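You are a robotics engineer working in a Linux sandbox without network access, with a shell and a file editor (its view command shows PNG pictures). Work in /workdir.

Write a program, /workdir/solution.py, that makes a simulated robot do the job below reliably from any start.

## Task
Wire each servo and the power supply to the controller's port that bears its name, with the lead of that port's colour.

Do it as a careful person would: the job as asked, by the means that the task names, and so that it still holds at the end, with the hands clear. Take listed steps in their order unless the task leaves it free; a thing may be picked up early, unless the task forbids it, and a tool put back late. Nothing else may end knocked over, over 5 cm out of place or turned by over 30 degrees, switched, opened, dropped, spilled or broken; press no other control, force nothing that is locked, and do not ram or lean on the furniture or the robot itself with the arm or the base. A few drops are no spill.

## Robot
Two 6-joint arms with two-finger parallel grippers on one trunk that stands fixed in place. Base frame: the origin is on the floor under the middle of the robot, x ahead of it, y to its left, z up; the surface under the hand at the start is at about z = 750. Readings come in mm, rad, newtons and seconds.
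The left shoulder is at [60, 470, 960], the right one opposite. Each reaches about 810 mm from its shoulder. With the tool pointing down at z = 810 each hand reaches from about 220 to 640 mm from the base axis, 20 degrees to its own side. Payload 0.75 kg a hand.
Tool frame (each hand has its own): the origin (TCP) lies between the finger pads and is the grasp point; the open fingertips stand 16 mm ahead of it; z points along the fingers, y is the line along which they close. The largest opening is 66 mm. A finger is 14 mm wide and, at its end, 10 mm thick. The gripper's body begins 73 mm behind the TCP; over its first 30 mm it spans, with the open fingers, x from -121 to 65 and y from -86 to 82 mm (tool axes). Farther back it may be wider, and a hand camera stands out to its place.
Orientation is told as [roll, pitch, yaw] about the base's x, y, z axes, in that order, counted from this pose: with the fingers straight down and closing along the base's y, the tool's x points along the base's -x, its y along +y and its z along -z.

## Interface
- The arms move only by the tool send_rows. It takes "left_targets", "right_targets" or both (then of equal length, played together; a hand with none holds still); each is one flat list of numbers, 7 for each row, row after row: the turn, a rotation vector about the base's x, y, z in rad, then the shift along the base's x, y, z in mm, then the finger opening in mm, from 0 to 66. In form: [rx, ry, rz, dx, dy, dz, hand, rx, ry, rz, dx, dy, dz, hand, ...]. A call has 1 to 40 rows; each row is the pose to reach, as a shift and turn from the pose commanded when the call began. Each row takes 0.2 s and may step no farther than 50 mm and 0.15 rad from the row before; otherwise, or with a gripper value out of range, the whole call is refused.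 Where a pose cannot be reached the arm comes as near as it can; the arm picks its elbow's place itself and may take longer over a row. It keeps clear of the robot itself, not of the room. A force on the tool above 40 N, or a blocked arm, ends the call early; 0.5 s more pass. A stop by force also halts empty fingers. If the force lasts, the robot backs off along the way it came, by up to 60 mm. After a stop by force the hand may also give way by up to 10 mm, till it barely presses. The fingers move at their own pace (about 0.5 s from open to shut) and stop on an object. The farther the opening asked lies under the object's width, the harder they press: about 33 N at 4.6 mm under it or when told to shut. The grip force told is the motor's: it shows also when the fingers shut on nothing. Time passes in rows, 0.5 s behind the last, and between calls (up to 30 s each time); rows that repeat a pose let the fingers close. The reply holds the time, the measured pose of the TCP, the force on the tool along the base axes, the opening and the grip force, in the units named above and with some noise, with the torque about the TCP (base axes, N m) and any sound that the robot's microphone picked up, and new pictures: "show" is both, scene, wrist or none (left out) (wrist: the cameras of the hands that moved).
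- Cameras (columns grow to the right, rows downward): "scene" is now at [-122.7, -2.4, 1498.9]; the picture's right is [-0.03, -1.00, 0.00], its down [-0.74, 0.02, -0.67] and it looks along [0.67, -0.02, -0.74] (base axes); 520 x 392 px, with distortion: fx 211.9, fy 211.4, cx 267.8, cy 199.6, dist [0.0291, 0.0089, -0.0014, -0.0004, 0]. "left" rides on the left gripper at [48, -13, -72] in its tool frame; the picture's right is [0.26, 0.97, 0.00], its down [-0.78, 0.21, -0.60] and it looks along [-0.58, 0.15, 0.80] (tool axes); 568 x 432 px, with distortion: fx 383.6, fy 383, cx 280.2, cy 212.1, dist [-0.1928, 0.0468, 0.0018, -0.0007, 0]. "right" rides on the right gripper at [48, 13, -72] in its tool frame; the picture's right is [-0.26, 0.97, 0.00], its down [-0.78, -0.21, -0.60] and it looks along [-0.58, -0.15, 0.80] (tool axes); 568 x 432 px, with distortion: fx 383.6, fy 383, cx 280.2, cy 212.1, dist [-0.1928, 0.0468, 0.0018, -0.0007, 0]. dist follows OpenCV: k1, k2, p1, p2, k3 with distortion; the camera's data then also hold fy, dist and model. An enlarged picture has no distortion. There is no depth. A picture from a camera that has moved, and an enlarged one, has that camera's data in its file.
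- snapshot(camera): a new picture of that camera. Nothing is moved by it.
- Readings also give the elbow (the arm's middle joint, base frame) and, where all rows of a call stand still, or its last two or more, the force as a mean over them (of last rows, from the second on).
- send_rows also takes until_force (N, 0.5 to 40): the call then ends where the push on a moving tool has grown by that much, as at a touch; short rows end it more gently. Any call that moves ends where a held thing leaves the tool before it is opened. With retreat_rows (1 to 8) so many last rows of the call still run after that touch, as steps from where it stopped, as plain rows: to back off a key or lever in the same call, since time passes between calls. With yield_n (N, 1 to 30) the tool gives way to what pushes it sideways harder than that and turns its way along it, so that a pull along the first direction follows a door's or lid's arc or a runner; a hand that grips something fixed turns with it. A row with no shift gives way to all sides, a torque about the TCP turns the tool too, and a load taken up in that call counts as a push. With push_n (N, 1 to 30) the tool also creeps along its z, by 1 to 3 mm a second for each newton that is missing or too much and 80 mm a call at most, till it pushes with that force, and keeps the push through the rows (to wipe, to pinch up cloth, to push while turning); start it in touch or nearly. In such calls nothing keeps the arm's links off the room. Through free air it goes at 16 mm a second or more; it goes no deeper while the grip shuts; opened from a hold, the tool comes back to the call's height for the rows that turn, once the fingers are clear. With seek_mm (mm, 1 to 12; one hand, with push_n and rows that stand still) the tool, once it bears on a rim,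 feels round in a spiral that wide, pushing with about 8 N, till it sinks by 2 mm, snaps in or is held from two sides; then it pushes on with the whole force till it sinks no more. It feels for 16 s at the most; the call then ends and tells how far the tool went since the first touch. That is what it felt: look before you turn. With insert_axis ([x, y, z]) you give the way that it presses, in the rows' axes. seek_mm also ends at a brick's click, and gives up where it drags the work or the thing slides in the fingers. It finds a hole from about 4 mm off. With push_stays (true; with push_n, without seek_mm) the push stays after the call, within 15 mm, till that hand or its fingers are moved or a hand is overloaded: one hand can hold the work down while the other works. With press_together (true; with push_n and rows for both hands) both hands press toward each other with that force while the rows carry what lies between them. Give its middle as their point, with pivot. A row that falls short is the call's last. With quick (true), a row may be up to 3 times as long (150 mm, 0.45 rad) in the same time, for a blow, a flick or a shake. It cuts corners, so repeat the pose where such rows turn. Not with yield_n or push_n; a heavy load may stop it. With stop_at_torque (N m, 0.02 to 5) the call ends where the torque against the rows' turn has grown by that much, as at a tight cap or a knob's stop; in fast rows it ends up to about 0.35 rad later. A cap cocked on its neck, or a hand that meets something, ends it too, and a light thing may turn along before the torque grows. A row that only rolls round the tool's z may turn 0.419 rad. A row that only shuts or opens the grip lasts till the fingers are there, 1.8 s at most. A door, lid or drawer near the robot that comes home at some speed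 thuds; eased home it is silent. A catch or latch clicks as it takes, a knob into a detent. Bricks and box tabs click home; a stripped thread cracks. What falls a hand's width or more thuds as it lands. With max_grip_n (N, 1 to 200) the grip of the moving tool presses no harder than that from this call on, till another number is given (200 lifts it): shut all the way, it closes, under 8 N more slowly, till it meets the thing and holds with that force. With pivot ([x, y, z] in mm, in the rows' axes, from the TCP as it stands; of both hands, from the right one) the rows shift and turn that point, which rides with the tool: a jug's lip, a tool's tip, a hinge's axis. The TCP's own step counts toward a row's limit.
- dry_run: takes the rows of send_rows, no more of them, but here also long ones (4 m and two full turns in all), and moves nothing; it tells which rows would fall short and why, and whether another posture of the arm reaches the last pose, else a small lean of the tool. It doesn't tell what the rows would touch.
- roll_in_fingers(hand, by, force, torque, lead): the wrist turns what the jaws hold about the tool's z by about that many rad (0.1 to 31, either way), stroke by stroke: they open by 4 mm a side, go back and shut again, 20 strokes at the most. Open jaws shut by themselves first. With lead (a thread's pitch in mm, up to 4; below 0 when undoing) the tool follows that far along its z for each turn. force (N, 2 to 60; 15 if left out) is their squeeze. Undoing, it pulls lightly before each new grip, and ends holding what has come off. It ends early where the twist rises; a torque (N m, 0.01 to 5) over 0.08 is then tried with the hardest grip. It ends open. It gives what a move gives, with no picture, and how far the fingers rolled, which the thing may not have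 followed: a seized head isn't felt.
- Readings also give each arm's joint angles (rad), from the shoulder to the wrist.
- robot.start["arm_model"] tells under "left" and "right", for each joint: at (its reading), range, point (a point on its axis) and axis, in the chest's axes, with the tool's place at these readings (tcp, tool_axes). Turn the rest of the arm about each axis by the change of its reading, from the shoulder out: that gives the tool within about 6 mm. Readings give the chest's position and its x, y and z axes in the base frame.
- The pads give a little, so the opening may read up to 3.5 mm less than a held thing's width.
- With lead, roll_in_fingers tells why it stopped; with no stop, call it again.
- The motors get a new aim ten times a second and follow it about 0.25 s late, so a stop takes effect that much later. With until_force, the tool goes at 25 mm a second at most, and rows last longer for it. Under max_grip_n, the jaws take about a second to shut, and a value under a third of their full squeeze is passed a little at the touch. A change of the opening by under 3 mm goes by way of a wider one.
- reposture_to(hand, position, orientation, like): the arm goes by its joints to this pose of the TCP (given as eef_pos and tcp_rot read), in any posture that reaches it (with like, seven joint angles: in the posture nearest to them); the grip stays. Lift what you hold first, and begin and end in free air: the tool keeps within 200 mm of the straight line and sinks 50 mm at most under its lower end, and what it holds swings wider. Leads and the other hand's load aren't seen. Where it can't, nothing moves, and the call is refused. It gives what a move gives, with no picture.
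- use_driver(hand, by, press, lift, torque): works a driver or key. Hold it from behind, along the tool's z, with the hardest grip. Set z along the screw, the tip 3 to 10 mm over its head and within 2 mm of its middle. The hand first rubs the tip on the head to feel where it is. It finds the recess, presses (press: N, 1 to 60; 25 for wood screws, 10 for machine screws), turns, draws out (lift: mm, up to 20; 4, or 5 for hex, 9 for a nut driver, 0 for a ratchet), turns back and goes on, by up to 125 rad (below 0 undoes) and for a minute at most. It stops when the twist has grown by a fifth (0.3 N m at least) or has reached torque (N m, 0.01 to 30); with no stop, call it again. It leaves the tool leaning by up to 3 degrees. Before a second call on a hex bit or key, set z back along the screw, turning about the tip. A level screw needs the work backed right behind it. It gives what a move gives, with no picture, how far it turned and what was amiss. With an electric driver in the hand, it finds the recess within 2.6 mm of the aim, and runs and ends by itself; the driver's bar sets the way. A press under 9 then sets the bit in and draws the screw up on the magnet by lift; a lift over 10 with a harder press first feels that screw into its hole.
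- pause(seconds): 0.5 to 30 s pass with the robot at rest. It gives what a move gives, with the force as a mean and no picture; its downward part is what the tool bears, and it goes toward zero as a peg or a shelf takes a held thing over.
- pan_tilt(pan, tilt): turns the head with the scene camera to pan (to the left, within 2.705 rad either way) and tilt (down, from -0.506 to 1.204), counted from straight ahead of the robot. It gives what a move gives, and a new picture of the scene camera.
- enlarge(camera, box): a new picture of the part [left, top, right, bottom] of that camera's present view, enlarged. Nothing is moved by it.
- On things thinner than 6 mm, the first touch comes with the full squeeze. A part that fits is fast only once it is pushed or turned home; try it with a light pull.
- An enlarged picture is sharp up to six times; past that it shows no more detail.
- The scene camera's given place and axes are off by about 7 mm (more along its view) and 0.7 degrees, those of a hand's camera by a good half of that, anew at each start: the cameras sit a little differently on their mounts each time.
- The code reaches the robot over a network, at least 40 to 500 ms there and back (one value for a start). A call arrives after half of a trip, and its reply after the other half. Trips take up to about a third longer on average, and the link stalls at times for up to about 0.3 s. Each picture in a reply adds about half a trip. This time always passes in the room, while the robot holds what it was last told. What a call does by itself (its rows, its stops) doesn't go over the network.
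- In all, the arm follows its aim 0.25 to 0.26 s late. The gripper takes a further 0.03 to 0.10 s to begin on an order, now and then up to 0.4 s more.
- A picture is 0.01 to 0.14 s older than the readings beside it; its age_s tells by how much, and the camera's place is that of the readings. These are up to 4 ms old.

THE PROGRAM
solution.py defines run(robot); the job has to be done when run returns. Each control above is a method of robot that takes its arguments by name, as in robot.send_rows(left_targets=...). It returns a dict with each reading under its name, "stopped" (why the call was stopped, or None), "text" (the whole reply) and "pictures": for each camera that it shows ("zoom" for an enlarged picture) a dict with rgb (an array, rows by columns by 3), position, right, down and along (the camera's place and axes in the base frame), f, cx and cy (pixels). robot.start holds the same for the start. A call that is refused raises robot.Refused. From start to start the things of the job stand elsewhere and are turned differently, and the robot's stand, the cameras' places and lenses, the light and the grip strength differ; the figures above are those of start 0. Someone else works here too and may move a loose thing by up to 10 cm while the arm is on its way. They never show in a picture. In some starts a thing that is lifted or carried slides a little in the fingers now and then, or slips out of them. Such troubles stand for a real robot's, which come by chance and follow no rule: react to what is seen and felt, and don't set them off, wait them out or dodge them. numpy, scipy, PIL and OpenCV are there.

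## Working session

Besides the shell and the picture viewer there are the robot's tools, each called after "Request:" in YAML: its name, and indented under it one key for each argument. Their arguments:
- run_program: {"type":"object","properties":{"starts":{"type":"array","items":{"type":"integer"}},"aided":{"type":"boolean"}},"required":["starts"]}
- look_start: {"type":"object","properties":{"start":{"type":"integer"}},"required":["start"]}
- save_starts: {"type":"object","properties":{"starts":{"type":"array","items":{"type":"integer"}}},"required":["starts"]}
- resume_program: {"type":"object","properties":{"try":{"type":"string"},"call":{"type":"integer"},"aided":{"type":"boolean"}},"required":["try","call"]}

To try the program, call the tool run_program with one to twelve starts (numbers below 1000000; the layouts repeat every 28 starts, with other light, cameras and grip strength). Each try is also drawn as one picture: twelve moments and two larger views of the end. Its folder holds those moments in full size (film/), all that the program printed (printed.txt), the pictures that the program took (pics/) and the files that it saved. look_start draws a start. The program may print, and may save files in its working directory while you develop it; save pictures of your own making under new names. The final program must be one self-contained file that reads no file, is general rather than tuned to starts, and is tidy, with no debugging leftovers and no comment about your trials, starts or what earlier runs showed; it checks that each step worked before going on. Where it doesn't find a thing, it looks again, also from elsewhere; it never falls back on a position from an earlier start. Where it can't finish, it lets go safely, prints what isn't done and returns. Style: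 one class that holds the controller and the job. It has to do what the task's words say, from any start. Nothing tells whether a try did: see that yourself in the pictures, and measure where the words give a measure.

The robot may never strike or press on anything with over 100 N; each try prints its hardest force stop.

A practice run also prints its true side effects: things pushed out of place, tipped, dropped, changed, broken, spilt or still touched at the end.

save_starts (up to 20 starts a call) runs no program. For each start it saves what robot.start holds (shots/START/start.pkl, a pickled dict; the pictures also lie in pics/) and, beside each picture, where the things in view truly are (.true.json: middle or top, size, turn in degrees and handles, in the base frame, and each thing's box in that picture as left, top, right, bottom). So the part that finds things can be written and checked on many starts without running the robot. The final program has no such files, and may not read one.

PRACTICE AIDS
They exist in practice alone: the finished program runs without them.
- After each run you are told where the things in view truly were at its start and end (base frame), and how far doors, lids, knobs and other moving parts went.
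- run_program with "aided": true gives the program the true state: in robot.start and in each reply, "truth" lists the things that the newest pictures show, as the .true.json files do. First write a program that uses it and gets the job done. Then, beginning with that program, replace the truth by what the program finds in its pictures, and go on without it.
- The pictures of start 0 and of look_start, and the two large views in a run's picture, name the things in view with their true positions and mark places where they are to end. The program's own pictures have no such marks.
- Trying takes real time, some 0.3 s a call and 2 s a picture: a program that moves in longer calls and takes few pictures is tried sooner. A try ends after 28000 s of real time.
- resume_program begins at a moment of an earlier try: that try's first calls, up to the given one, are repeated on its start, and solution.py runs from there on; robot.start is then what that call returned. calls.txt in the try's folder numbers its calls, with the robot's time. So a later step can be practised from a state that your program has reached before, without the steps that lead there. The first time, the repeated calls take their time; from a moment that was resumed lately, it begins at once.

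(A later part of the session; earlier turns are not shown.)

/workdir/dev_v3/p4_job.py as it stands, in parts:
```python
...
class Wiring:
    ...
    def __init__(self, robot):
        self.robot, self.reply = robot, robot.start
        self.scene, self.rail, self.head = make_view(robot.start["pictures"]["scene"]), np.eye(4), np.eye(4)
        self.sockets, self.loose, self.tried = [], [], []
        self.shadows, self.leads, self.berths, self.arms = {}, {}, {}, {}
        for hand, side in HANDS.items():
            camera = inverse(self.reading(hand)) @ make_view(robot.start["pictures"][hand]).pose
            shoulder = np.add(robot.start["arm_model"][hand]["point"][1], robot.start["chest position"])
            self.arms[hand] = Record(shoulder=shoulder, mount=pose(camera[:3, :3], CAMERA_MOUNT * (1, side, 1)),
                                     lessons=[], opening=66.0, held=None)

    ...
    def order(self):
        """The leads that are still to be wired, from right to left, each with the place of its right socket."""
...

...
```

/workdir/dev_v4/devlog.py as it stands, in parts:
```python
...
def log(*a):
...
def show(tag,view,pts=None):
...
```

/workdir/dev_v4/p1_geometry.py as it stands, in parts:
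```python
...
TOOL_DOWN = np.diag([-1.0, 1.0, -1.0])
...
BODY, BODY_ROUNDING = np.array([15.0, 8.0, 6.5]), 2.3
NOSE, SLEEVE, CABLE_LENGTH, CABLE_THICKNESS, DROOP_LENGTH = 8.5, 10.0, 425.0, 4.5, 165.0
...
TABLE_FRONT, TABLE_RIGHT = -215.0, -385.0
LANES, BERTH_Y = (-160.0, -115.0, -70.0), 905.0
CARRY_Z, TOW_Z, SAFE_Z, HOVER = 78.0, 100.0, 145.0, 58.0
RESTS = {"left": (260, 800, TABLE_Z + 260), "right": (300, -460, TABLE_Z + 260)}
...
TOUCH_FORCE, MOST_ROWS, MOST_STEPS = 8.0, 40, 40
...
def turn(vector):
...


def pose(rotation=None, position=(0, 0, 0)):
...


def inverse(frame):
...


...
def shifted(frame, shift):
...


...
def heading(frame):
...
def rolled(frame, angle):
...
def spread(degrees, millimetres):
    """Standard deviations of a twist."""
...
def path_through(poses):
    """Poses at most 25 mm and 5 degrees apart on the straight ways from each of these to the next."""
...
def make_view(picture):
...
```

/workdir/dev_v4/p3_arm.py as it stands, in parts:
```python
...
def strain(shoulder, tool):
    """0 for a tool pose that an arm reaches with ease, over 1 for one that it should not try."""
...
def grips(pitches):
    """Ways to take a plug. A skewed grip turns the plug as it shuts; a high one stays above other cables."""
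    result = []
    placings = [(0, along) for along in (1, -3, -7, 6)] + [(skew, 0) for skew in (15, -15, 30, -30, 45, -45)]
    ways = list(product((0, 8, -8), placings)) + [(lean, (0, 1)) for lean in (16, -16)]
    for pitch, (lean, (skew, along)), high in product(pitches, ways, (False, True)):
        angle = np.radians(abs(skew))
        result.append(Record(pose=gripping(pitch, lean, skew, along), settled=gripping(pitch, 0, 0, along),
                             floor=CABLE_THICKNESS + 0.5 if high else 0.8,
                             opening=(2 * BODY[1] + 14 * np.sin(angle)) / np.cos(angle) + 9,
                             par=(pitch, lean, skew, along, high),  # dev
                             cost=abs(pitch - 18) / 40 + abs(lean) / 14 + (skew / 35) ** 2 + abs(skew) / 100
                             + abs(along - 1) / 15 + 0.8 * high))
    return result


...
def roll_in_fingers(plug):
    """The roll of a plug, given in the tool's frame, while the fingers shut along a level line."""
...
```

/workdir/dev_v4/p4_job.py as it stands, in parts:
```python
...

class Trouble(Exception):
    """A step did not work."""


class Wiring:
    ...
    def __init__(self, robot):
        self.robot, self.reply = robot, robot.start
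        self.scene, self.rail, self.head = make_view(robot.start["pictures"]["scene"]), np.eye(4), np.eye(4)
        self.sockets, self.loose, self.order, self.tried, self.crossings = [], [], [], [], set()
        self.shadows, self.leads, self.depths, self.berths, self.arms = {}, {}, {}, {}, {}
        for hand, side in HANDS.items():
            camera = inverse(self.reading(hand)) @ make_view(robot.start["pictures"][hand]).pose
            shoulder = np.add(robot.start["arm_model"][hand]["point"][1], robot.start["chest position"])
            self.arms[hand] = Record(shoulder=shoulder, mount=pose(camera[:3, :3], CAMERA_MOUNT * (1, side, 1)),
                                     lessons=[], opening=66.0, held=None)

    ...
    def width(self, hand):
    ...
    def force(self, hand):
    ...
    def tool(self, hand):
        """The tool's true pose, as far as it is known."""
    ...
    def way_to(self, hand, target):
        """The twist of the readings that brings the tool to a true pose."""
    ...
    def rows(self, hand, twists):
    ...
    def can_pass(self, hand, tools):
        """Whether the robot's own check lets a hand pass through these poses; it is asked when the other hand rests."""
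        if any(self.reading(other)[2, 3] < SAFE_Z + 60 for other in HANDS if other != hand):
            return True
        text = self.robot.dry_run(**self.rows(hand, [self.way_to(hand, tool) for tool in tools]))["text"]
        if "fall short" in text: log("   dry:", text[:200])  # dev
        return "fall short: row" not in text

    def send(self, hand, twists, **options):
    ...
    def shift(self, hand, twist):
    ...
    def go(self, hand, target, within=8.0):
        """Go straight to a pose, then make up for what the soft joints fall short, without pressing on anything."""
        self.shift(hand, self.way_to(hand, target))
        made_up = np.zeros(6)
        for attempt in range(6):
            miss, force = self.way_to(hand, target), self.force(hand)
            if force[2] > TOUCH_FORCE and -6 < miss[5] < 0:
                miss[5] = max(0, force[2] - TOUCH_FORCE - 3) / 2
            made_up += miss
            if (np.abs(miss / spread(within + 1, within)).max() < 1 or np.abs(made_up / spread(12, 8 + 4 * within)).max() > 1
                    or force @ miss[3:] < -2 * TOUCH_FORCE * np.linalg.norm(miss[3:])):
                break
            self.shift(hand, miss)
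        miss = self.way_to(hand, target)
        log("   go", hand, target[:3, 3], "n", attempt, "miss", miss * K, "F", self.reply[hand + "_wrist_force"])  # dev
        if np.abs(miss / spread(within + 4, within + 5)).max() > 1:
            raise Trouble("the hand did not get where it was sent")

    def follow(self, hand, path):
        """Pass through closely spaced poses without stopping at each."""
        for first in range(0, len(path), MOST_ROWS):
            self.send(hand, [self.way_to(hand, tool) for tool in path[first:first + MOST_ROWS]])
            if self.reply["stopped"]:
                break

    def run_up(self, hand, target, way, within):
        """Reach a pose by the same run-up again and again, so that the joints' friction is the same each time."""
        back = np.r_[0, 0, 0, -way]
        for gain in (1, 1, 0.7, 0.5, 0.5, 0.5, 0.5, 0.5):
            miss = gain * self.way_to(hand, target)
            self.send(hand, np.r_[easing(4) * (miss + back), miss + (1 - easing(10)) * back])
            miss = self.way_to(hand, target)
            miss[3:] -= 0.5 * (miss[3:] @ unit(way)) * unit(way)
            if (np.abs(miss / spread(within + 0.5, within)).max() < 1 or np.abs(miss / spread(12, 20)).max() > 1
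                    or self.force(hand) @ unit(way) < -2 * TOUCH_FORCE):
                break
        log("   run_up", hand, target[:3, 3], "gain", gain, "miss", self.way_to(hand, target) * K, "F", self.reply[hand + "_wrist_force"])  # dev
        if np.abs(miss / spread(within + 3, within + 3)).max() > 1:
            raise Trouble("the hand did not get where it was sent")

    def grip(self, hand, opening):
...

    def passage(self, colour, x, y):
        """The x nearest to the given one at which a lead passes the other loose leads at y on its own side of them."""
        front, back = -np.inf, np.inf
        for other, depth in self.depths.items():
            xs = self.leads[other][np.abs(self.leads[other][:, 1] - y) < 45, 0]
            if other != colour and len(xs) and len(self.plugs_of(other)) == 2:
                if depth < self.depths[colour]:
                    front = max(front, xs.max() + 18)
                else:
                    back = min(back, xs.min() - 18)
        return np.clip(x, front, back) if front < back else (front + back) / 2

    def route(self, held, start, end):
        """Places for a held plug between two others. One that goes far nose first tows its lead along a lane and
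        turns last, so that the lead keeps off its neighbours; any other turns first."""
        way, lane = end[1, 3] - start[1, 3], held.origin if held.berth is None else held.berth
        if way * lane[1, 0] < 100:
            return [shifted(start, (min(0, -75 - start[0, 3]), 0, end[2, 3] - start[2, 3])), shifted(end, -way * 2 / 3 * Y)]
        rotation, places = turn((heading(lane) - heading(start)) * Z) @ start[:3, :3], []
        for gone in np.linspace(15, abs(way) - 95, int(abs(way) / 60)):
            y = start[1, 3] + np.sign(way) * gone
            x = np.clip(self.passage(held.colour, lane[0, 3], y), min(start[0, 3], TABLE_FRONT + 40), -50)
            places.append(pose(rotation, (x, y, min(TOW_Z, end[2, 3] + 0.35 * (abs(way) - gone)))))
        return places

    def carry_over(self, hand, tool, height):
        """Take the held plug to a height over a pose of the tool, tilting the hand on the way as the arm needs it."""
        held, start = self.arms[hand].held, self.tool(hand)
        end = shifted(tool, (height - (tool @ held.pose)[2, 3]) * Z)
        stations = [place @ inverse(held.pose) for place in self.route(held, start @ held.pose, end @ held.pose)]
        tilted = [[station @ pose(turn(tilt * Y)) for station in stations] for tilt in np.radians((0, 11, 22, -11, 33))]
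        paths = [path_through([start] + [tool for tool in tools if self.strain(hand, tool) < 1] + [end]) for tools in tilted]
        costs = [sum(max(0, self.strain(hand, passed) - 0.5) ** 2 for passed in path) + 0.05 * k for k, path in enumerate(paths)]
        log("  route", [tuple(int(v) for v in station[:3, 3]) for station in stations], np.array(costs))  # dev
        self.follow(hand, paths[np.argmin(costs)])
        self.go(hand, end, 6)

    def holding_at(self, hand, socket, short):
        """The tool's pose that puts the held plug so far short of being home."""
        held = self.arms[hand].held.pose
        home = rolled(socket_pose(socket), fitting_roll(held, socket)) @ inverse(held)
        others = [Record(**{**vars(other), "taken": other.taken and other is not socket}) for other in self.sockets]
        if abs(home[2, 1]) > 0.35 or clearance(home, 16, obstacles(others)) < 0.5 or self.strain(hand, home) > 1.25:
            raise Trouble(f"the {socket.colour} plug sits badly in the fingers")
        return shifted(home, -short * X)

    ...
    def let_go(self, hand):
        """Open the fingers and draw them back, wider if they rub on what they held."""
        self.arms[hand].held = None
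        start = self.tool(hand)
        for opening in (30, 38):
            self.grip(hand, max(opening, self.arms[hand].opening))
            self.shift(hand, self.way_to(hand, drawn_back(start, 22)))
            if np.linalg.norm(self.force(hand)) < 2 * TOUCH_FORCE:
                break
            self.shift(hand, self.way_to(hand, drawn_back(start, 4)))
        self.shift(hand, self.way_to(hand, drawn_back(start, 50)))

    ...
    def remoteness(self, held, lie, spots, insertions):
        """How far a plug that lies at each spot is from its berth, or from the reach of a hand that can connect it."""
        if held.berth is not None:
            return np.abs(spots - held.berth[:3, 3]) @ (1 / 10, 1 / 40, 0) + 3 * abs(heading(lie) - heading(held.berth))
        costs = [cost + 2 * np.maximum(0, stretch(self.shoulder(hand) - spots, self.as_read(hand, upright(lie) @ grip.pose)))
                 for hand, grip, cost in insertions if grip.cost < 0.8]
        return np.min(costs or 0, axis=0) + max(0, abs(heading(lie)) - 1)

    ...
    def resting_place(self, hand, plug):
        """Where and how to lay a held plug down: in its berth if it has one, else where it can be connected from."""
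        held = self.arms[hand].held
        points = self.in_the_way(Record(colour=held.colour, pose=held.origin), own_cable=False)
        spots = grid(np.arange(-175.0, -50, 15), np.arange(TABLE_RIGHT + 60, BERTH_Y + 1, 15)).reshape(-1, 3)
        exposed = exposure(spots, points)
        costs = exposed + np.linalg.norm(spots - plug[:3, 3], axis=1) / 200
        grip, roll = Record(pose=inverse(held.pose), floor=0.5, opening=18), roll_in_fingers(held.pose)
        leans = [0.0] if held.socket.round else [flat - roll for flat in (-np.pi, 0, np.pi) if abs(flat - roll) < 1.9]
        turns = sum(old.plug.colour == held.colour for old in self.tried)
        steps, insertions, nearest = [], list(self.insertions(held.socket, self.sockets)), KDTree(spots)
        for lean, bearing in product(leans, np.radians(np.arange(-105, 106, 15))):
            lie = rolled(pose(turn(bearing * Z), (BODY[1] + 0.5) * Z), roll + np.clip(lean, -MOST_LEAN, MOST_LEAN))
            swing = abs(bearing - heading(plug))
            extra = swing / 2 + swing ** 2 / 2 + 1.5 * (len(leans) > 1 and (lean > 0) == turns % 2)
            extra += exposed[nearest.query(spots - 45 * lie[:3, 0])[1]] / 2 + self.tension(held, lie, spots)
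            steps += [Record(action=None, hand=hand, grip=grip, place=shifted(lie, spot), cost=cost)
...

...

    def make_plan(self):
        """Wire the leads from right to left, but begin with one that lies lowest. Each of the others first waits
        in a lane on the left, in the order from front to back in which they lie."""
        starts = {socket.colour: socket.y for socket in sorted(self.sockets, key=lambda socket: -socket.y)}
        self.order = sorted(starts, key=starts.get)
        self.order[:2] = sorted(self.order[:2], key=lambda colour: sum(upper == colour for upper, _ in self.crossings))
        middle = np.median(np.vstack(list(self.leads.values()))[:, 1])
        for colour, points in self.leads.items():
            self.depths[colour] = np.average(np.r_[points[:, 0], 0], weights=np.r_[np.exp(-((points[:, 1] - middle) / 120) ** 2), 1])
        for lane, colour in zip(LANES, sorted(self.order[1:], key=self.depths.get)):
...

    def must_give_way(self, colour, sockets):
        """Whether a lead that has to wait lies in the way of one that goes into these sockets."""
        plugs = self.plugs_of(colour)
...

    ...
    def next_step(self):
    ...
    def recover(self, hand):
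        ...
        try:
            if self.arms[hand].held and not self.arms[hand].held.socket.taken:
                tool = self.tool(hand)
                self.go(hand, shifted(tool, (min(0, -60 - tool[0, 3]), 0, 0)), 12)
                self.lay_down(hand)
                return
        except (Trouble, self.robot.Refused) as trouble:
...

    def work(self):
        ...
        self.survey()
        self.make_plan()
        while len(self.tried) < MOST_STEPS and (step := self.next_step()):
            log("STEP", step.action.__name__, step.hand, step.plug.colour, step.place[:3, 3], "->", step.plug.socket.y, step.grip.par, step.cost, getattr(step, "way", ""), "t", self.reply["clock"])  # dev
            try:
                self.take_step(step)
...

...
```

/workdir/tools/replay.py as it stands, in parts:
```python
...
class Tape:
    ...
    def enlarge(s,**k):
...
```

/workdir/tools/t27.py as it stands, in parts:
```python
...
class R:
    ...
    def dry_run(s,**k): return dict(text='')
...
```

```bash
cd /workdir && python3 - <<'E'
def sub(path, old, new):
    s=open(path).read()
    assert s.count(old)==1, (path, old[:60], s.count(old))
    open(path,'w').write(s.replace(old,new))
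P1,P3,P4='dev/p1_geometry.py','dev/p3_arm.py','dev/p4_job.py'
sub(P1,"(-160.0, -115.0, -70.0), 905.0","(-105.0, -155.0, -55.0), 905.0")
sub(P1,"CARRY_Z, TOW_Z, SAFE_Z, HOVER = 78.0, 100.0, 145.0, 58.0","CARRY_Z, TOW_Z, SAFE_Z, HOIST_Z, HOVER = 78.0, 100.0, 145.0, 505.0, 58.0")
sub(P3,"(15, -15, 30, -30, 45, -45)","(15, -15, 30, -30)")
s=open(P3).read()
s+='''

# Routes: places that a held plug passes between two others.

def turned_to(place, bearing, position):
    return pose(turn((bearing - heading(place)) * Z) @ place[:3, :3], position)


def direct_route(start, end):
    """Back from the rail, then turning on the first third of the way."""
    return [shifted(start, (min(0, -75 - start[0, 3]), 0, end[2, 3] - start[2, 3])),
            shifted(end, (start[1, 3] - end[1, 3]) * 2 / 3 * Y)]


def towing_route(start, end, lane):
    """Nose first along the lane in which the lead lay, turning last, so that the lead keeps off its neighbours."""
    way, x = end[1, 3] - start[1, 3], np.clip(lane[0, 3], TABLE_FRONT + 40, -60)
    return [turned_to(start, heading(lane), (x, start[1, 3] + np.sign(way) * gone, TOW_Z))
            for gone in np.linspace(15, abs(way) - 95, int(abs(way) / 60))]


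def hoisting_route(start, end, roll):
    """Up till the lead hangs free, so that its other plug catches on nothing, then down to pay it out toward the
    left. The hand leans back where it is high, to reach there."""
    def place(position, lean, bearing=np.pi / 2):
        return rolled(pose(turn(-np.radians(lean) * Y) @ turn(bearing * Z), position), roll)

    x, y = np.clip(start[0, 3], TABLE_FRONT + 65, -80), start[1, 3]
    places = [place((x, y - 15, SAFE_Z), 10, heading(start) / 3 + np.pi / 3)]
    places += [place((x, top, HOIST_Z), 45) for top in np.arange(y - 120, max(y - 100, end[1, 3] - CABLE_LENGTH - 100), 40)]
    return places + [place(end[:3, 3] + (0, -share * CABLE_LENGTH, (HOIST_Z - end[2, 3]) * share ** 0.75), 30 * share ** 4)
                     for share in (1, 0.85, 0.7, 0.5, 0.3, 0.12)]
'''
open(P3,'w').write(s)
s=open(P4).read()
a=s.index("    def passage(self"); b=s.index("    def holding_at(self")
s=s[:a]+'''    def route(self, held, start, end):
        if held.berth is not None:
            return hoisting_route(start, end, roll_in_fingers(held.pose))
        if (end[1, 3] - start[1, 3]) * held.origin[1, 0] > 100:
            return towing_route(start, end, held.origin)
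        return direct_route(start, end)

    def carry_over(self, hand, tool, height):
        """Take the held plug to a height over a pose of the tool, tilting the hand on the way as the arm needs it."""
        held, start = self.arms[hand].held, self.tool(hand)
        end = shifted(tool, (height - (tool @ held.pose)[2, 3]) * Z)
        places, options = self.route(held, start @ held.pose, end @ held.pose), []
        for rank, tilt in enumerate(np.radians((0, 11, 22, -11, 33))):
            stations = [place @ inverse(held.pose) @ pose(turn(tilt * Y)) for place in places]
            path = path_through([start] + (kept := [tool for tool in stations if self.strain(hand, tool) < 0.9]) + [end])
            efforts = np.maximum(0, np.array([self.strain(hand, passed) for passed in path]) - 0.5)
            options.append(Record(path=path, cost=efforts @ efforts + 0.25 * (len(stations) - len(kept)) + 0.05 * rank))
            options[-1].kept = kept  # dev
        log("  route", [tuple(int(v) for v in t[:3, 3]) for t in min(options, key=lambda o: o.cost).kept[:3]], np.array([o.cost for o in options]))  # dev
        self.follow(hand, min(options, key=lambda option: option.cost).path)
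        self.go(hand, end, 6)

'''+s[b:]
a=s.index("    def follow(self"); b=s.index("    def run_up(self")
s=s[:a]+'''    def follow(self, hand, path):
        """Pass through poses without stopping at each."""
        while path:
            path = path_through([self.tool(hand)] + path)
            self.send(hand, [self.way_to(hand, tool) for tool in path[:MOST_ROWS]])
            if self.reply["stopped"]:
                raise Trouble("the hand was stopped on its way")
            path = path[MOST_ROWS:]

'''+s[b:]
a=s.index("    def make_plan(self"); b=s.index("    def must_give_way(self")
s=s[:a]+'''    def make_plan(self):
        """Wire the leads from right to left, but begin with one that lies low; the others first wait on the left."""
        starts = {socket.colour: socket.y for socket in sorted(self.sockets, key=lambda socket: -socket.y)}
        self.order = sorted(starts, key=starts.get)
        self.order[:2] = sorted(self.order[:2], key=lambda colour: sum(upper == colour for upper, _ in self.crossings))
        self.berths = {colour: pose(turn(np.pi / 2 * Z), (lane, BERTH_Y, BODY[2])) for colour, lane in zip(self.order[1:], LANES)}
        log("PLAN", self.order)  # dev

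'''+s[b:]
open(P4,'w').write(s)
sub(P4,"self.shadows, self.leads, self.depths, self.berths, self.arms = {}, {}, {}, {}, {}","self.shadows, self.leads, self.berths, self.arms = {}, {}, {}, {}")
sub(P4,"np.arange(-175.0, -50, 15)","np.arange(-175.0, -50, 10)")
sub(P4,"@ (1 / 10, 1 / 40, 0) + 3 * abs(","@ (1 / 4, 1 / 40, 0) + 10 * abs(")
sub(P4,"np.abs(made_up / spread(12, 8 + 4 * within)).max() > 1","np.abs(made_up / spread(12, 32 + within)).max() > 1")
sub(P4,"""        text = self.robot.dry_run(**self.rows(hand, [self.way_to(hand, tool) for tool in tools]))["text"]
""","""        tool = self.tool(hand)
        tools = [pose(turn(np.arctan2(-tool[0, 1], tool[1, 1]) * Z) @ TOOL_DOWN, (*tool[:2, 3], max(tool[2, 3], SAFE_Z)))] + tools
        text = self.robot.dry_run(**self.rows(hand, [self.way_to(hand, tool) for tool in tools]))["text"]
""")
sub(P4,"""        return "fall short: row" not in text
""","""        return "fall short: row" not in text or "fall short: row 1 (" in text
""")
sub(P4,"""        start = self.tool(hand)
        for opening in (30, 38):
            self.grip(hand, max(opening, self.arms[hand].opening))
""","""        start, opening = self.tool(hand), max(30, self.arms[hand].opening, self.width(hand) + 14 * (self.arms[hand].opening == 0))
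        for wider in (0, 8):
            self.grip(hand, min(66, opening + wider))
""")
sub(P4,"""        try:
            if self.arms[hand].held and not""","""        try:
            if self.force(hand)[2] > 2 * TOUCH_FORCE:
                self.shift(hand, np.r_[0, 0, 0, 0, 0, 15])
            if self.arms[hand].held and not""")
sub(P4,"""        self.make_plan()
        while len(self.tried) < MOST_STEPS and (step := self.next_step()):
""","""        self.make_plan()
        while len(self.tried) < MOST_STEPS and (step := self.next_step()):
            if PARK_ONLY and step.plug.berth is None: break  # dev
""")
sub(P4,"class Trouble(Exception):","PARK_ONLY = True  # dev\nclass Trouble(Exception):")
sub(P4,"""            if self.reply["stopped"]:
                raise Trouble("the hand was stopped on its way")
""","""            if PARK_ONLY and self.tool(hand)[2, 3] > 300: show("air", make_view(self.robot.enlarge(camera="scene", box=[0, 60, 400, 360])["pictures"]["zoom"]))  # dev
            if self.reply["stopped"]:
                raise Trouble("the hand was stopped on its way")
""")
E
cd tools && (python3 t27.py g 0 4 > /tmp/a.txt 2>&1 & python3 t27.py y 2 4 > /tmp/b.txt 2>&1; wait); cat /tmp/a.txt /tmp/b.txt | sed 's/,0,0:/:/g; s/,905,90°//g'; grep -h "dry:" ../runs/021*/out.txt | sed 's/^\[[0-9]*\] *//; s/[0-9.]* mm.*//' | sort | uniq -c | sort -rn | head
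```

```text
423 -40 y1L11:3.2>(-105) b1L0:3.5>(-155) r1L11,-8,0:3.7>(-55) g0R18:0.3 g1L18,0,-15:0.4 y0L33:4.4>(-95,-85,-90°) y0R13:0.9 y1R18:0.3 b0L33:4.8>(-85,-115,-75°) b0R18:0.2 b1L18:0.2 r0L28:0.3 r1L18:1.3 5s
473 -40 y1L11:3.2>(-105) b1L11:3.3>(-155) r1L11,-8,0:3.7>(-55) g0R18:0.1 g1L23,0,-15:0.6 y0L33:4.4>(-105,-55,-90°) y0R13:0.6 y1R23,0,-15:0.6 b0L33:4.4>(-75,-100,-45°)!1.0 b0R18:0.0 b1L18:0.0 r0L33:0.8 r1L18:1.2 5s
523 -90 y1L22:3.1>(-105) b1L11:3.2>(-155) r1L11,-8,0:3.7>(-55) g0R18:0.1 g1R33,-16,0:2.7 y0L33:4.4>(-105,-40,-60°)!0.9 y0R13:0.4 y1R23,0,-15:0.5 b0L33:4.4>(-135,-10,-75°) b0R18:0.2 b1L23:0.1 r0L33:4.4>(-75,95,-15°) r0R28,16,0:1.9 r1L18:0.0 6s
523 110 b1L22:3.3>(-155) y1L33:3.5>(-105) r1L22,-16,0:5.6>(-55,860,90°)!1.0 g0R18:0.3 g1L18,0,-15:0.4 y0L33:4.4>(-135,-235,-75°) y0R18:0.0 y1L18:0.2 b0L28:0.3 b1L18:0.1 r0L18:0.0 r1L13:0.5 4s
423 60 g1L22,0,-15:3.5>(-105) b1L11,8,0:3.7>(-155) r1L11,-8,0:4.1>(-55) y0R18,0,15:0.7 y1L18:0.3 g0L33:4.5>(-95,-175,-90°) g0R18:0.2 g1L18:0.0 b0L23:0.1 b1L18:0.3 r0L18:0.0 r1L13:2.0 4s
473 60 b1L11:3.2>(-155) g1L22,0,-15:3.5>(-105) r1L11,-8,0:4.2>(-55) y0R13:0.5 y1L18:0.0 g0L33:4.4>(-105,-145,-90°) g0R18:0.4 g1L18:0.0 b0L28:0.6 b1L18:0.1 r0L18:0.0 r1L13:1.6 4s
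523 10 b1L22:3.1>(-155) g1L22,0,-15:3.5>(-105) r1L11,-8,0:4.1>(-55) y0R18:0.2 y1R33,0,-15:2.0 g0L33:4.4>(-85,-130,-60°)!1.0 g0R18:0.2 g1L23:0.1 b0L33:4.3>(-75,-115,-45°) b0R28,0,15:0.7 b1L18:0.0 r0L33:0.5 r1L18:1.2 5s
     48 dry: left hand would fall short: row 1, 2 (row 1: joint 6 at its end (1 is at the shoulder); short by 
     26 dry: left hand would fall short: row 1, 2 (row 1: joint 4, 6 at its end (1 is at the shoulder); short by 
      2 dry: right hand would fall short: row 2 (row 2: the arm would meet the robot's body; short by 
      1 dry: left hand would fall short: row 1 (row 1: the arm can't take that pose from this posture; short by 
```

```bash
cd /workdir && python3 tools/build.py; rm -f runs/018_*/calls.pkl.bak
```

```text
1575 lines
```

Request:
run_program:
  starts: [7028,7029,7036,7038,7040,7042,7043,7047]

```text
start 7028: the program ran to its end; ended at 299 s after 175 calls; force stops 0; side effects: none; picture: runs/022_start7028/film.png
truly, at the start (base frame, mm): green lead middle [318.0, -58.0, 753.0]; green plug middle [324.0, 176.0, 756.0], turned -1.0 degrees; green plug middle [313.0, -292.0, 756.0], turned 179.0 degrees; red lead middle [379.0, -30.0, 753.0]; red plug middle [370.0, 204.0, 756.0], turned 2.0 degrees; red plug middle [387.0, -265.0, 756.0], turned -178.0 degrees; yellow lead middle [265.0, 65.0, 754.0]; yellow plug middle [289.0, 278.0, 756.0], turned -41.0 degrees; yellow plug middle [288.0, -161.0, 756.0], turned 168.0 degrees; blue lead middle [287.0, 61.0, 753.0]; blue plug middle [334.0, 290.0, 756.0], turned -14.0 degrees; blue plug middle [244.0, -169.0, 756.0], turned 170.0 degrees
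truly, at the end (base frame, mm): green lead middle [318.0, -57.0, 753.0]; green plug middle [324.0, 177.0, 756.0], turned 1.0 degrees; green plug middle [313.0, -292.0, 756.0], turned 179.0 degrees; red lead middle [340.0, 683.0, 754.0]; red plug middle [372.0, 910.0, 759.0], turned 1.0 degrees; red plug middle [360.0, 454.0, 756.0], turned -166.0 degrees; yellow lead middle [307.0, 678.0, 753.0]; yellow plug middle [322.0, 910.0, 758.0], turned 4.0 degrees; yellow plug middle [309.0, 444.0, 756.0], turned -179.0 degrees; blue lead middle [226.0, 690.0, 752.0]; blue plug middle [273.0, 911.0, 758.0], turned -1.0 degrees; blue plug middle [273.0, 483.0, 756.0], turned -139.0 degrees
truly, parts that move: black turntable turns from 0 (shut) to 360 (open) degrees: -0 at the start, -0 to -0 on the way, -0 at the end
Not done: the blue lead at its port, the yellow lead at its port, the red lead at its port, the green lead at its port, the yellow lead at its device, the blue lead at its device, the red lead at its device, the green lead at its device
steps 3 failed 0 short: [None, None, None, None, None, None, None, None]

start 7029: the program ran to its end; ended at 372 s after 179 calls; force stops 0; side effects: none; picture: runs/022_start7029/film.png
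truly, at the start (base frame, mm): green lead middle [431.0, 21.0, 754.0]; green plug middle [427.0, 251.0, 756.0], turned 14.0 degrees; green plug middle [430.0, -211.0, 756.0], turned -174.0 degrees; red lead middle [474.0, 151.0, 753.0]; red plug middle [474.0, 386.0, 756.0], turned 0.0 degrees; red plug middle [475.0, -84.0, 756.0], turned -180.0 degrees; yellow lead middle [404.0, 134.0, 753.0]; yellow plug middle [399.0, 368.0, 756.0], turned 1.0 degrees; yellow plug middle [407.0, -100.0, 756.0], turned -179.0 degrees; blue lead middle [433.0, 24.0, 753.0]; blue plug middle [351.0, 241.0, 756.0], turned 21.0 degrees; blue plug middle [485.0, -203.0, 756.0], turned -166.0 degrees
truly, at the end (base frame, mm): green lead middle [391.0, 745.0, 753.0]; green plug middle [408.0, 975.0, 757.0], turned -6.0 degrees; green plug middle [415.0, 513.0, 756.0], turned -174.0 degrees; red lead middle [465.0, 731.0, 753.0]; red plug middle [469.0, 965.0, 757.0], turned 1.0 degrees; red plug middle [469.0, 496.0, 756.0], turned -179.0 degrees; yellow lead middle [406.0, 144.0, 753.0]; yellow plug middle [401.0, 378.0, 756.0], turned 5.0 degrees; yellow plug middle [407.0, -91.0, 756.0], turned -179.0 degrees; blue lead middle [356.0, 733.0, 753.0]; blue plug middle [371.0, 963.0, 759.0], turned 3.0 degrees; blue plug middle [370.0, 500.0, 756.0], turned -174.0 degrees
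truly, parts that move: top drawer cabinet drawer slides from 0 (shut) to 455 (open) mm: 0 at the start, 0 to 0 on the way, 0 at the end; black turntable turns from 0 (shut) to 360 (open) degrees: -0 at the start, -0 to -0 on the way, -0 at the end
Not done: the blue lead at its port, the yellow lead at its port, the red lead at its port, the green lead at its port, the yellow lead at its device, the blue lead at its device, the red lead at its device, the green lead at its device
steps 3 failed 0 short: [None, None, None, None, None, None, None, None]

start 7036: the program ran to its end; ended at 383 s after 175 calls; force stops 0; side effects: none; picture: runs/022_start7036/film.png
truly, at the start (base frame, mm): green lead middle [449.0, -91.0, 753.0]; green plug middle [450.0, 144.0, 756.0], turned 1.0 degrees; green plug middle [455.0, -324.0, 756.0], turned -171.0 degrees; red lead middle [470.0, -5.0, 753.0]; red plug middle [477.0, 230.0, 756.0], turned -2.0 degrees; red plug middle [466.0, -240.0, 756.0], turned 180.0 degrees; yellow lead middle [371.0, 67.0, 754.0]; yellow plug middle [371.0, 301.0, 756.0], turned 0.0 degrees; yellow plug middle [385.0, -167.0, 756.0], turned -177.0 degrees; blue lead middle [388.0, -7.0, 757.0]; blue plug middle [502.0, 189.0, 762.0], turned -51.0 degrees; blue plug middle [355.0, -233.0, 756.0], turned -173.0 degrees
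truly, at the end (base frame, mm): green lead middle [448.0, -90.0, 753.0]; green plug middle [450.0, 145.0, 756.0], turned 2.0 degrees; green plug middle [455.0, -324.0, 756.0], turned -172.0 degrees; red lead middle [412.0, 646.0, 757.0]; red plug middle [462.0, 869.0, 759.0], turned 0.0 degrees; red plug middle [425.0, 422.0, 759.0], turned -157.0 degrees; yellow lead middle [353.0, 660.0, 753.0]; yellow plug middle [412.0, 872.0, 758.0], turned -4.0 degrees; yellow plug middle [413.0, 463.0, 756.0], turned -134.0 degrees; blue lead middle [304.0, 657.0, 745.0]; blue plug middle [360.0, 868.0, 761.0], turned -5.0 degrees; blue plug middle [338.0, 441.0, 756.0], turned -154.0 degrees
truly, parts that move: top drawer cabinet drawer slides from 0 (shut) to 455 (open) mm: 0 at the start, 0 to 0 on the way, 0 at the end; black turntable turns from 0 (shut) to 360 (open) degrees: -0 at the start, -0 to -0 on the way, -0 at the end
Not done: the blue lead at its port, the yellow lead at its port, the red lead at its port, the green lead at its port, the blue lead at its device, the yellow lead at its device, the green lead at its device, the red lead at its device
steps 3 failed 0 short: [None, None, None, None, None, None, None, None]

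start 7038: the program ran to its end; ended at 335 s after 167 calls; force stops 0; side effects: none; picture: runs/022_start7038/film.png
truly, at the start (base frame, mm): green lead middle [441.0, -33.0, 754.0]; green plug middle [435.0, 185.0, 756.0], turned 25.0 degrees; green plug middle [418.0, -255.0, 756.0], turned -166.0 degrees; red lead middle [475.0, 29.0, 753.0]; red plug middle [480.0, 264.0, 756.0], turned -1.0 degrees; red plug middle [469.0, -206.0, 756.0], turned 179.0 degrees; yellow lead middle [434.0, -48.0, 754.0]; yellow plug middle [400.0, 184.0, 756.0], turned 7.0 degrees; yellow plug middle [463.0, -280.0, 756.0], turned -175.0 degrees; blue lead middle [341.0, 9.0, 753.0]; blue plug middle [341.0, 244.0, 756.0], turned 0.0 degrees; blue plug middle [340.0, -225.0, 756.0], turned 180.0 degrees
truly, at the end (base frame, mm): green lead middle [404.0, 638.0, 753.0]; green plug middle [419.0, 868.0, 759.0], turned 2.0 degrees; green plug middle [422.0, 405.0, 756.0], turned -172.0 degrees; red lead middle [461.0, 681.0, 753.0]; red plug middle [469.0, 915.0, 757.0], turned 2.0 degrees; red plug middle [465.0, 446.0, 756.0], turned -179.0 degrees; yellow lead middle [436.0, -46.0, 753.0]; yellow plug middle [400.0, 185.0, 756.0], turned 7.0 degrees; yellow plug middle [461.0, -279.0, 756.0], turned -176.0 degrees; blue lead middle [363.0, 684.0, 753.0]; blue plug middle [371.0, 914.0, 758.0], turned 5.0 degrees; blue plug middle [387.0, 452.0, 756.0], turned -173.0 degrees
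truly, parts that move: top drawer cabinet drawer slides from 0 (shut) to 455 (open) mm: 0 at the start, 0 to 0 on the way, 0 at the end; black turntable turns from 0 (shut) to 360 (open) degrees: -0 at the start, -0 to -0 on the way, -0 at the end
Not done: the blue lead at its port, the yellow lead at its port, the red lead at its port, the green lead at its port, the blue lead at its device, the green lead at its device, the yellow lead at its device, the red lead at its device
steps 3 failed 0 short: [None, None, None, None, None, None, None, None]

start 7040: the program ran to its end; ended at 371 s after 178 calls; force stops 0; side effects: rig blue lead a on the floor; rig blue lead b on the floor; picture: runs/022_start7040/film.png
truly, at the start (base frame, mm): green lead middle [443.0, -170.0, 753.0]; green plug middle [447.0, 65.0, 756.0], turned 1.0 degrees; green plug middle [438.0, -404.0, 756.0], turned 179.0 degrees; red lead middle [482.0, 9.0, 753.0]; red plug middle [477.0, 244.0, 756.0], turned 1.0 degrees; red plug middle [487.0, -226.0, 756.0], turned -179.0 degrees; yellow lead middle [438.0, -61.0, 754.0]; yellow plug middle [422.0, 171.0, 756.0], turned -7.0 degrees; yellow plug middle [472.0, -291.0, 756.0], turned -180.0 degrees; blue lead middle [356.0, -125.0, 753.0]; blue plug middle [356.0, 109.0, 756.0], turned 0.0 degrees; blue plug middle [357.0, -360.0, 756.0], turned -180.0 degrees
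truly, at the end (base frame, mm): green lead middle [443.0, -169.0, 753.0]; green plug middle [445.0, 66.0, 756.0], turned 1.0 degrees; green plug middle [438.0, -403.0, 756.0], turned 179.0 degrees; red lead middle [410.0, 599.0, 754.0]; red plug middle [467.0, 816.0, 760.0], turned -4.0 degrees; red plug middle [447.0, 384.0, 756.0], turned -148.0 degrees; yellow lead middle [368.0, 595.0, 754.0]; yellow plug middle [416.0, 815.0, 759.0], turned -4.0 degrees; yellow plug middle [404.0, 375.0, 756.0], turned -157.0 degrees
truly, parts that move: top drawer cabinet drawer slides from 0 (shut) to 455 (open) mm: 0 at the start, 0 to 0 on the way, 0 at the end; black turntable turns from 0 (shut) to 360 (open) degrees: -0 at the start, -0 to -0 on the way, -0 at the end
Not done: the blue lead at its port, the yellow lead at its port, the red lead at its port, the green lead at its port, the yellow lead at its device, the blue lead at its device, the green lead at its device, the red lead at its device
steps 3 failed 0 short: [None, None, None, None, None, None, None, None]

start 7042: the program ran to its end; ended at 329 s after 169 calls; force stops 0; side effects: none; picture: runs/022_start7042/film.png
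truly, at the start (base frame, mm): green lead middle [361.0, 9.0, 753.0]; green plug middle [344.0, 242.0, 756.0], turned 5.0 degrees; green plug middle [368.0, -226.0, 756.0], turned -179.0 degrees; red lead middle [369.0, 170.0, 754.0]; red plug middle [362.0, 402.0, 756.0], turned 11.0 degrees; red plug middle [331.0, -61.0, 757.0], turned 164.0 degrees; yellow lead middle [341.0, 86.0, 753.0]; yellow plug middle [341.0, 319.0, 756.0], turned -8.0 degrees; yellow plug middle [357.0, -148.0, 756.0], turned -178.0 degrees; blue lead middle [297.0, 161.0, 753.0]; blue plug middle [321.0, 394.0, 756.0], turned -6.0 degrees; blue plug middle [273.0, -72.0, 756.0], turned 174.0 degrees; small canvas panel middle [633.0, -138.0, 755.0], turned -92.0 degrees; small canvas panel middle [635.0, -135.0, 752.0], turned -88.0 degrees; fat round brush middle [620.0, 85.0, 754.0], turned -1.0 degrees; flat brush middle [620.0, 215.0, 754.0], turned -2.0 degrees
truly, at the end (base frame, mm): green lead middle [361.0, 9.0, 753.0]; green plug middle [347.0, 242.0, 756.0], turned 4.0 degrees; green plug middle [368.0, -226.0, 756.0], turned -179.0 degrees; red lead middle [334.0, 771.0, 753.0]; red plug middle [358.0, 547.0, 756.0], turned -157.0 degrees; yellow lead middle [306.0, 782.0, 753.0]; yellow plug middle [322.0, 1014.0, 757.0], turned 1.0 degrees; yellow plug middle [321.0, 549.0, 756.0], turned -171.0 degrees; blue lead middle [251.0, 782.0, 753.0]; blue plug middle [272.0, 551.0, 756.0], turned -167.0 degrees
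truly, parts that move: black turntable turns from 0 (shut) to 360 (open) degrees: -0 at the start, -0 to -0 on the way, -0 at the end
Not done: the blue lead at its port, the yellow lead at its port, the red lead at its port, the green lead at its port, the red lead at its device, the yellow lead at its device, the blue lead at its device, the green lead at its device
steps 3 failed 0 short: [None, None, None, None, None, None, None, None]

start 7043: the program ran to its end; ended at 507 s after 246 calls; force stops 0; side effects: none; picture: runs/022_start7043/film.png
truly, at the start (base frame, mm): green lead middle [438.0, -57.0, 754.0]; green plug middle [423.0, 175.0, 756.0], turned 6.0 degrees; green plug middle [473.0, -286.0, 756.0], turned -164.0 degrees; red lead middle [445.0, 61.0, 754.0]; red plug middle [444.0, 295.0, 756.0], turned 5.0 degrees; red plug middle [420.0, -172.0, 757.0], turned 168.0 degrees; yellow lead middle [391.0, 124.0, 753.0]; yellow plug middle [391.0, 359.0, 756.0], turned 0.0 degrees; yellow plug middle [391.0, -110.0, 756.0], turned 180.0 degrees; blue lead middle [363.0, -61.0, 753.0]; blue plug middle [377.0, 173.0, 756.0], turned -4.0 degrees; blue plug middle [348.0, -295.0, 756.0], turned 176.0 degrees
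truly, at the end (base frame, mm): green lead middle [407.0, 679.0, 754.0]; green plug middle [420.0, 911.0, 759.0], turned 4.0 degrees; green plug middle [427.0, 447.0, 756.0], turned -165.0 degrees; red lead middle [477.0, 670.0, 754.0]; red plug middle [453.0, 449.0, 756.0], turned -25.0 degrees; red plug middle [469.0, 895.0, 757.0], turned 180.0 degrees; yellow lead middle [388.0, 128.0, 753.0]; yellow plug middle [391.0, 362.0, 756.0], turned -2.0 degrees; yellow plug middle [391.0, -107.0, 756.0], turned -180.0 degrees; blue lead middle [310.0, 700.0, 750.0]; blue plug middle [369.0, 912.0, 760.0], turned -4.0 degrees; blue plug middle [357.0, 492.0, 756.0], turned -146.0 degrees
truly, parts that move: top drawer cabinet drawer slides from 0 (shut) to 455 (open) mm: 0 at the start, 0 to 0 on the way, 0 at the end; black turntable turns from 0 (shut) to 360 (open) degrees: -0 at the start, -0 to -0 on the way, -0 at the end
Not done: the blue lead at its port, the yellow lead at its port, the red lead at its port, the green lead at its port, the yellow lead at its device, the blue lead at its device, the green lead at its device, the red lead at its device
steps 5 failed 0 short: [None, None, None, None, None, None, None, None]

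start 7047: the program ran to its end; ended at 291 s after 168 calls; force stops 0; side effects: none; picture: runs/022_start7047/film.png
truly, at the start (base frame, mm): green lead middle [370.0, -16.0, 753.0]; green plug middle [387.0, 216.0, 756.0], turned 0.0 degrees; green plug middle [353.0, -248.0, 756.0], turned 178.0 degrees; red lead middle [411.0, 87.0, 753.0]; red plug middle [393.0, 321.0, 756.0], turned 4.0 degrees; red plug middle [429.0, -147.0, 756.0], turned -176.0 degrees; yellow lead middle [342.0, 69.0, 754.0]; yellow plug middle [319.0, 301.0, 756.0], turned 11.0 degrees; yellow plug middle [371.0, -162.0, 757.0], turned -164.0 degrees; blue lead middle [365.0, -46.0, 754.0]; blue plug middle [284.0, 173.0, 756.0], turned 26.0 degrees; blue plug middle [413.0, -274.0, 756.0], turned -177.0 degrees
truly, at the end (base frame, mm): green lead middle [368.0, -15.0, 753.0]; green plug middle [387.0, 217.0, 756.0], turned 1.0 degrees; green plug middle [353.0, -248.0, 756.0], turned 179.0 degrees; red lead middle [375.0, 689.0, 753.0]; red plug middle [425.0, 910.0, 758.0], turned -2.0 degrees; red plug middle [414.0, 478.0, 756.0], turned -144.0 degrees; yellow lead middle [366.0, 676.0, 755.0]; yellow plug middle [375.0, 910.0, 757.0], turned 1.0 degrees; yellow plug middle [362.0, 442.0, 756.0], turned 178.0 degrees; blue lead middle [292.0, 681.0, 753.0]; blue plug middle [324.0, 909.0, 758.0], turned 0.0 degrees; blue plug middle [307.0, 451.0, 756.0], turned -169.0 degrees
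truly, parts that move: top drawer cabinet drawer slides from 0 (shut) to 455 (open) mm: 0 at the start, 0 to 0 on the way, 0 at the end; black turntable turns from 0 (shut) to 360 (open) degrees: -0 at the start, -0 to -0 on the way, -0 at the end
Not done: the blue lead at its port, the yellow lead at its port, the red lead at its port, the green lead at its port, the yellow lead at its device, the green lead at its device, the blue lead at its device, the red lead at its device
steps 3 failed 0 short: [None, None, None, None, None, None, None, None]
```

```bash
cd /workdir; ls; ls runs | tail -20; wc -l dev/*.py; ls tools
```

```text
dev
dev_v1
dev_v2
dev_v3
dev_v4
pics
runs
shots
solution.py
start0
tools
view
021_start7000
021_start7001
021_start7005
021_start7008
021_start7010
021_start7012
021_start7014
021_start7015
021_start7019
021_start7021
021_start7023
021_start7025
022_start7028
022_start7029
022_start7036
022_start7038
022_start7040
022_start7042
022_start7043
022_start7047
   32 dev/base.py
   42 dev/devlog.py
  395 dev/p1_geometry.py
  210 dev/p2_scene.py
  218 dev/p3_arm.py
  755 dev/p4_job.py
 1652 total
__pycache__
ba.py
ba2.py
build.py
common.py
dbg.py
firsts.py
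geo.py
lay.py
montage.py
moves.py
order28.py
part.py
plan28.py
pushes.py
replay.py
seq.py
sum.py
t1.py
t10.py
t11.py
t12.py
t13.py
t14.py
t15.py
t16.py
t17.py
t18.py
t19.py
t2.py
t20.py
t21.py
t22.py
t23.py
t24.py
t25.py
t26.py
t27.py
t3.py
t4.py
t5.py
t6.py
t7.py
t8.py
t9.py
```

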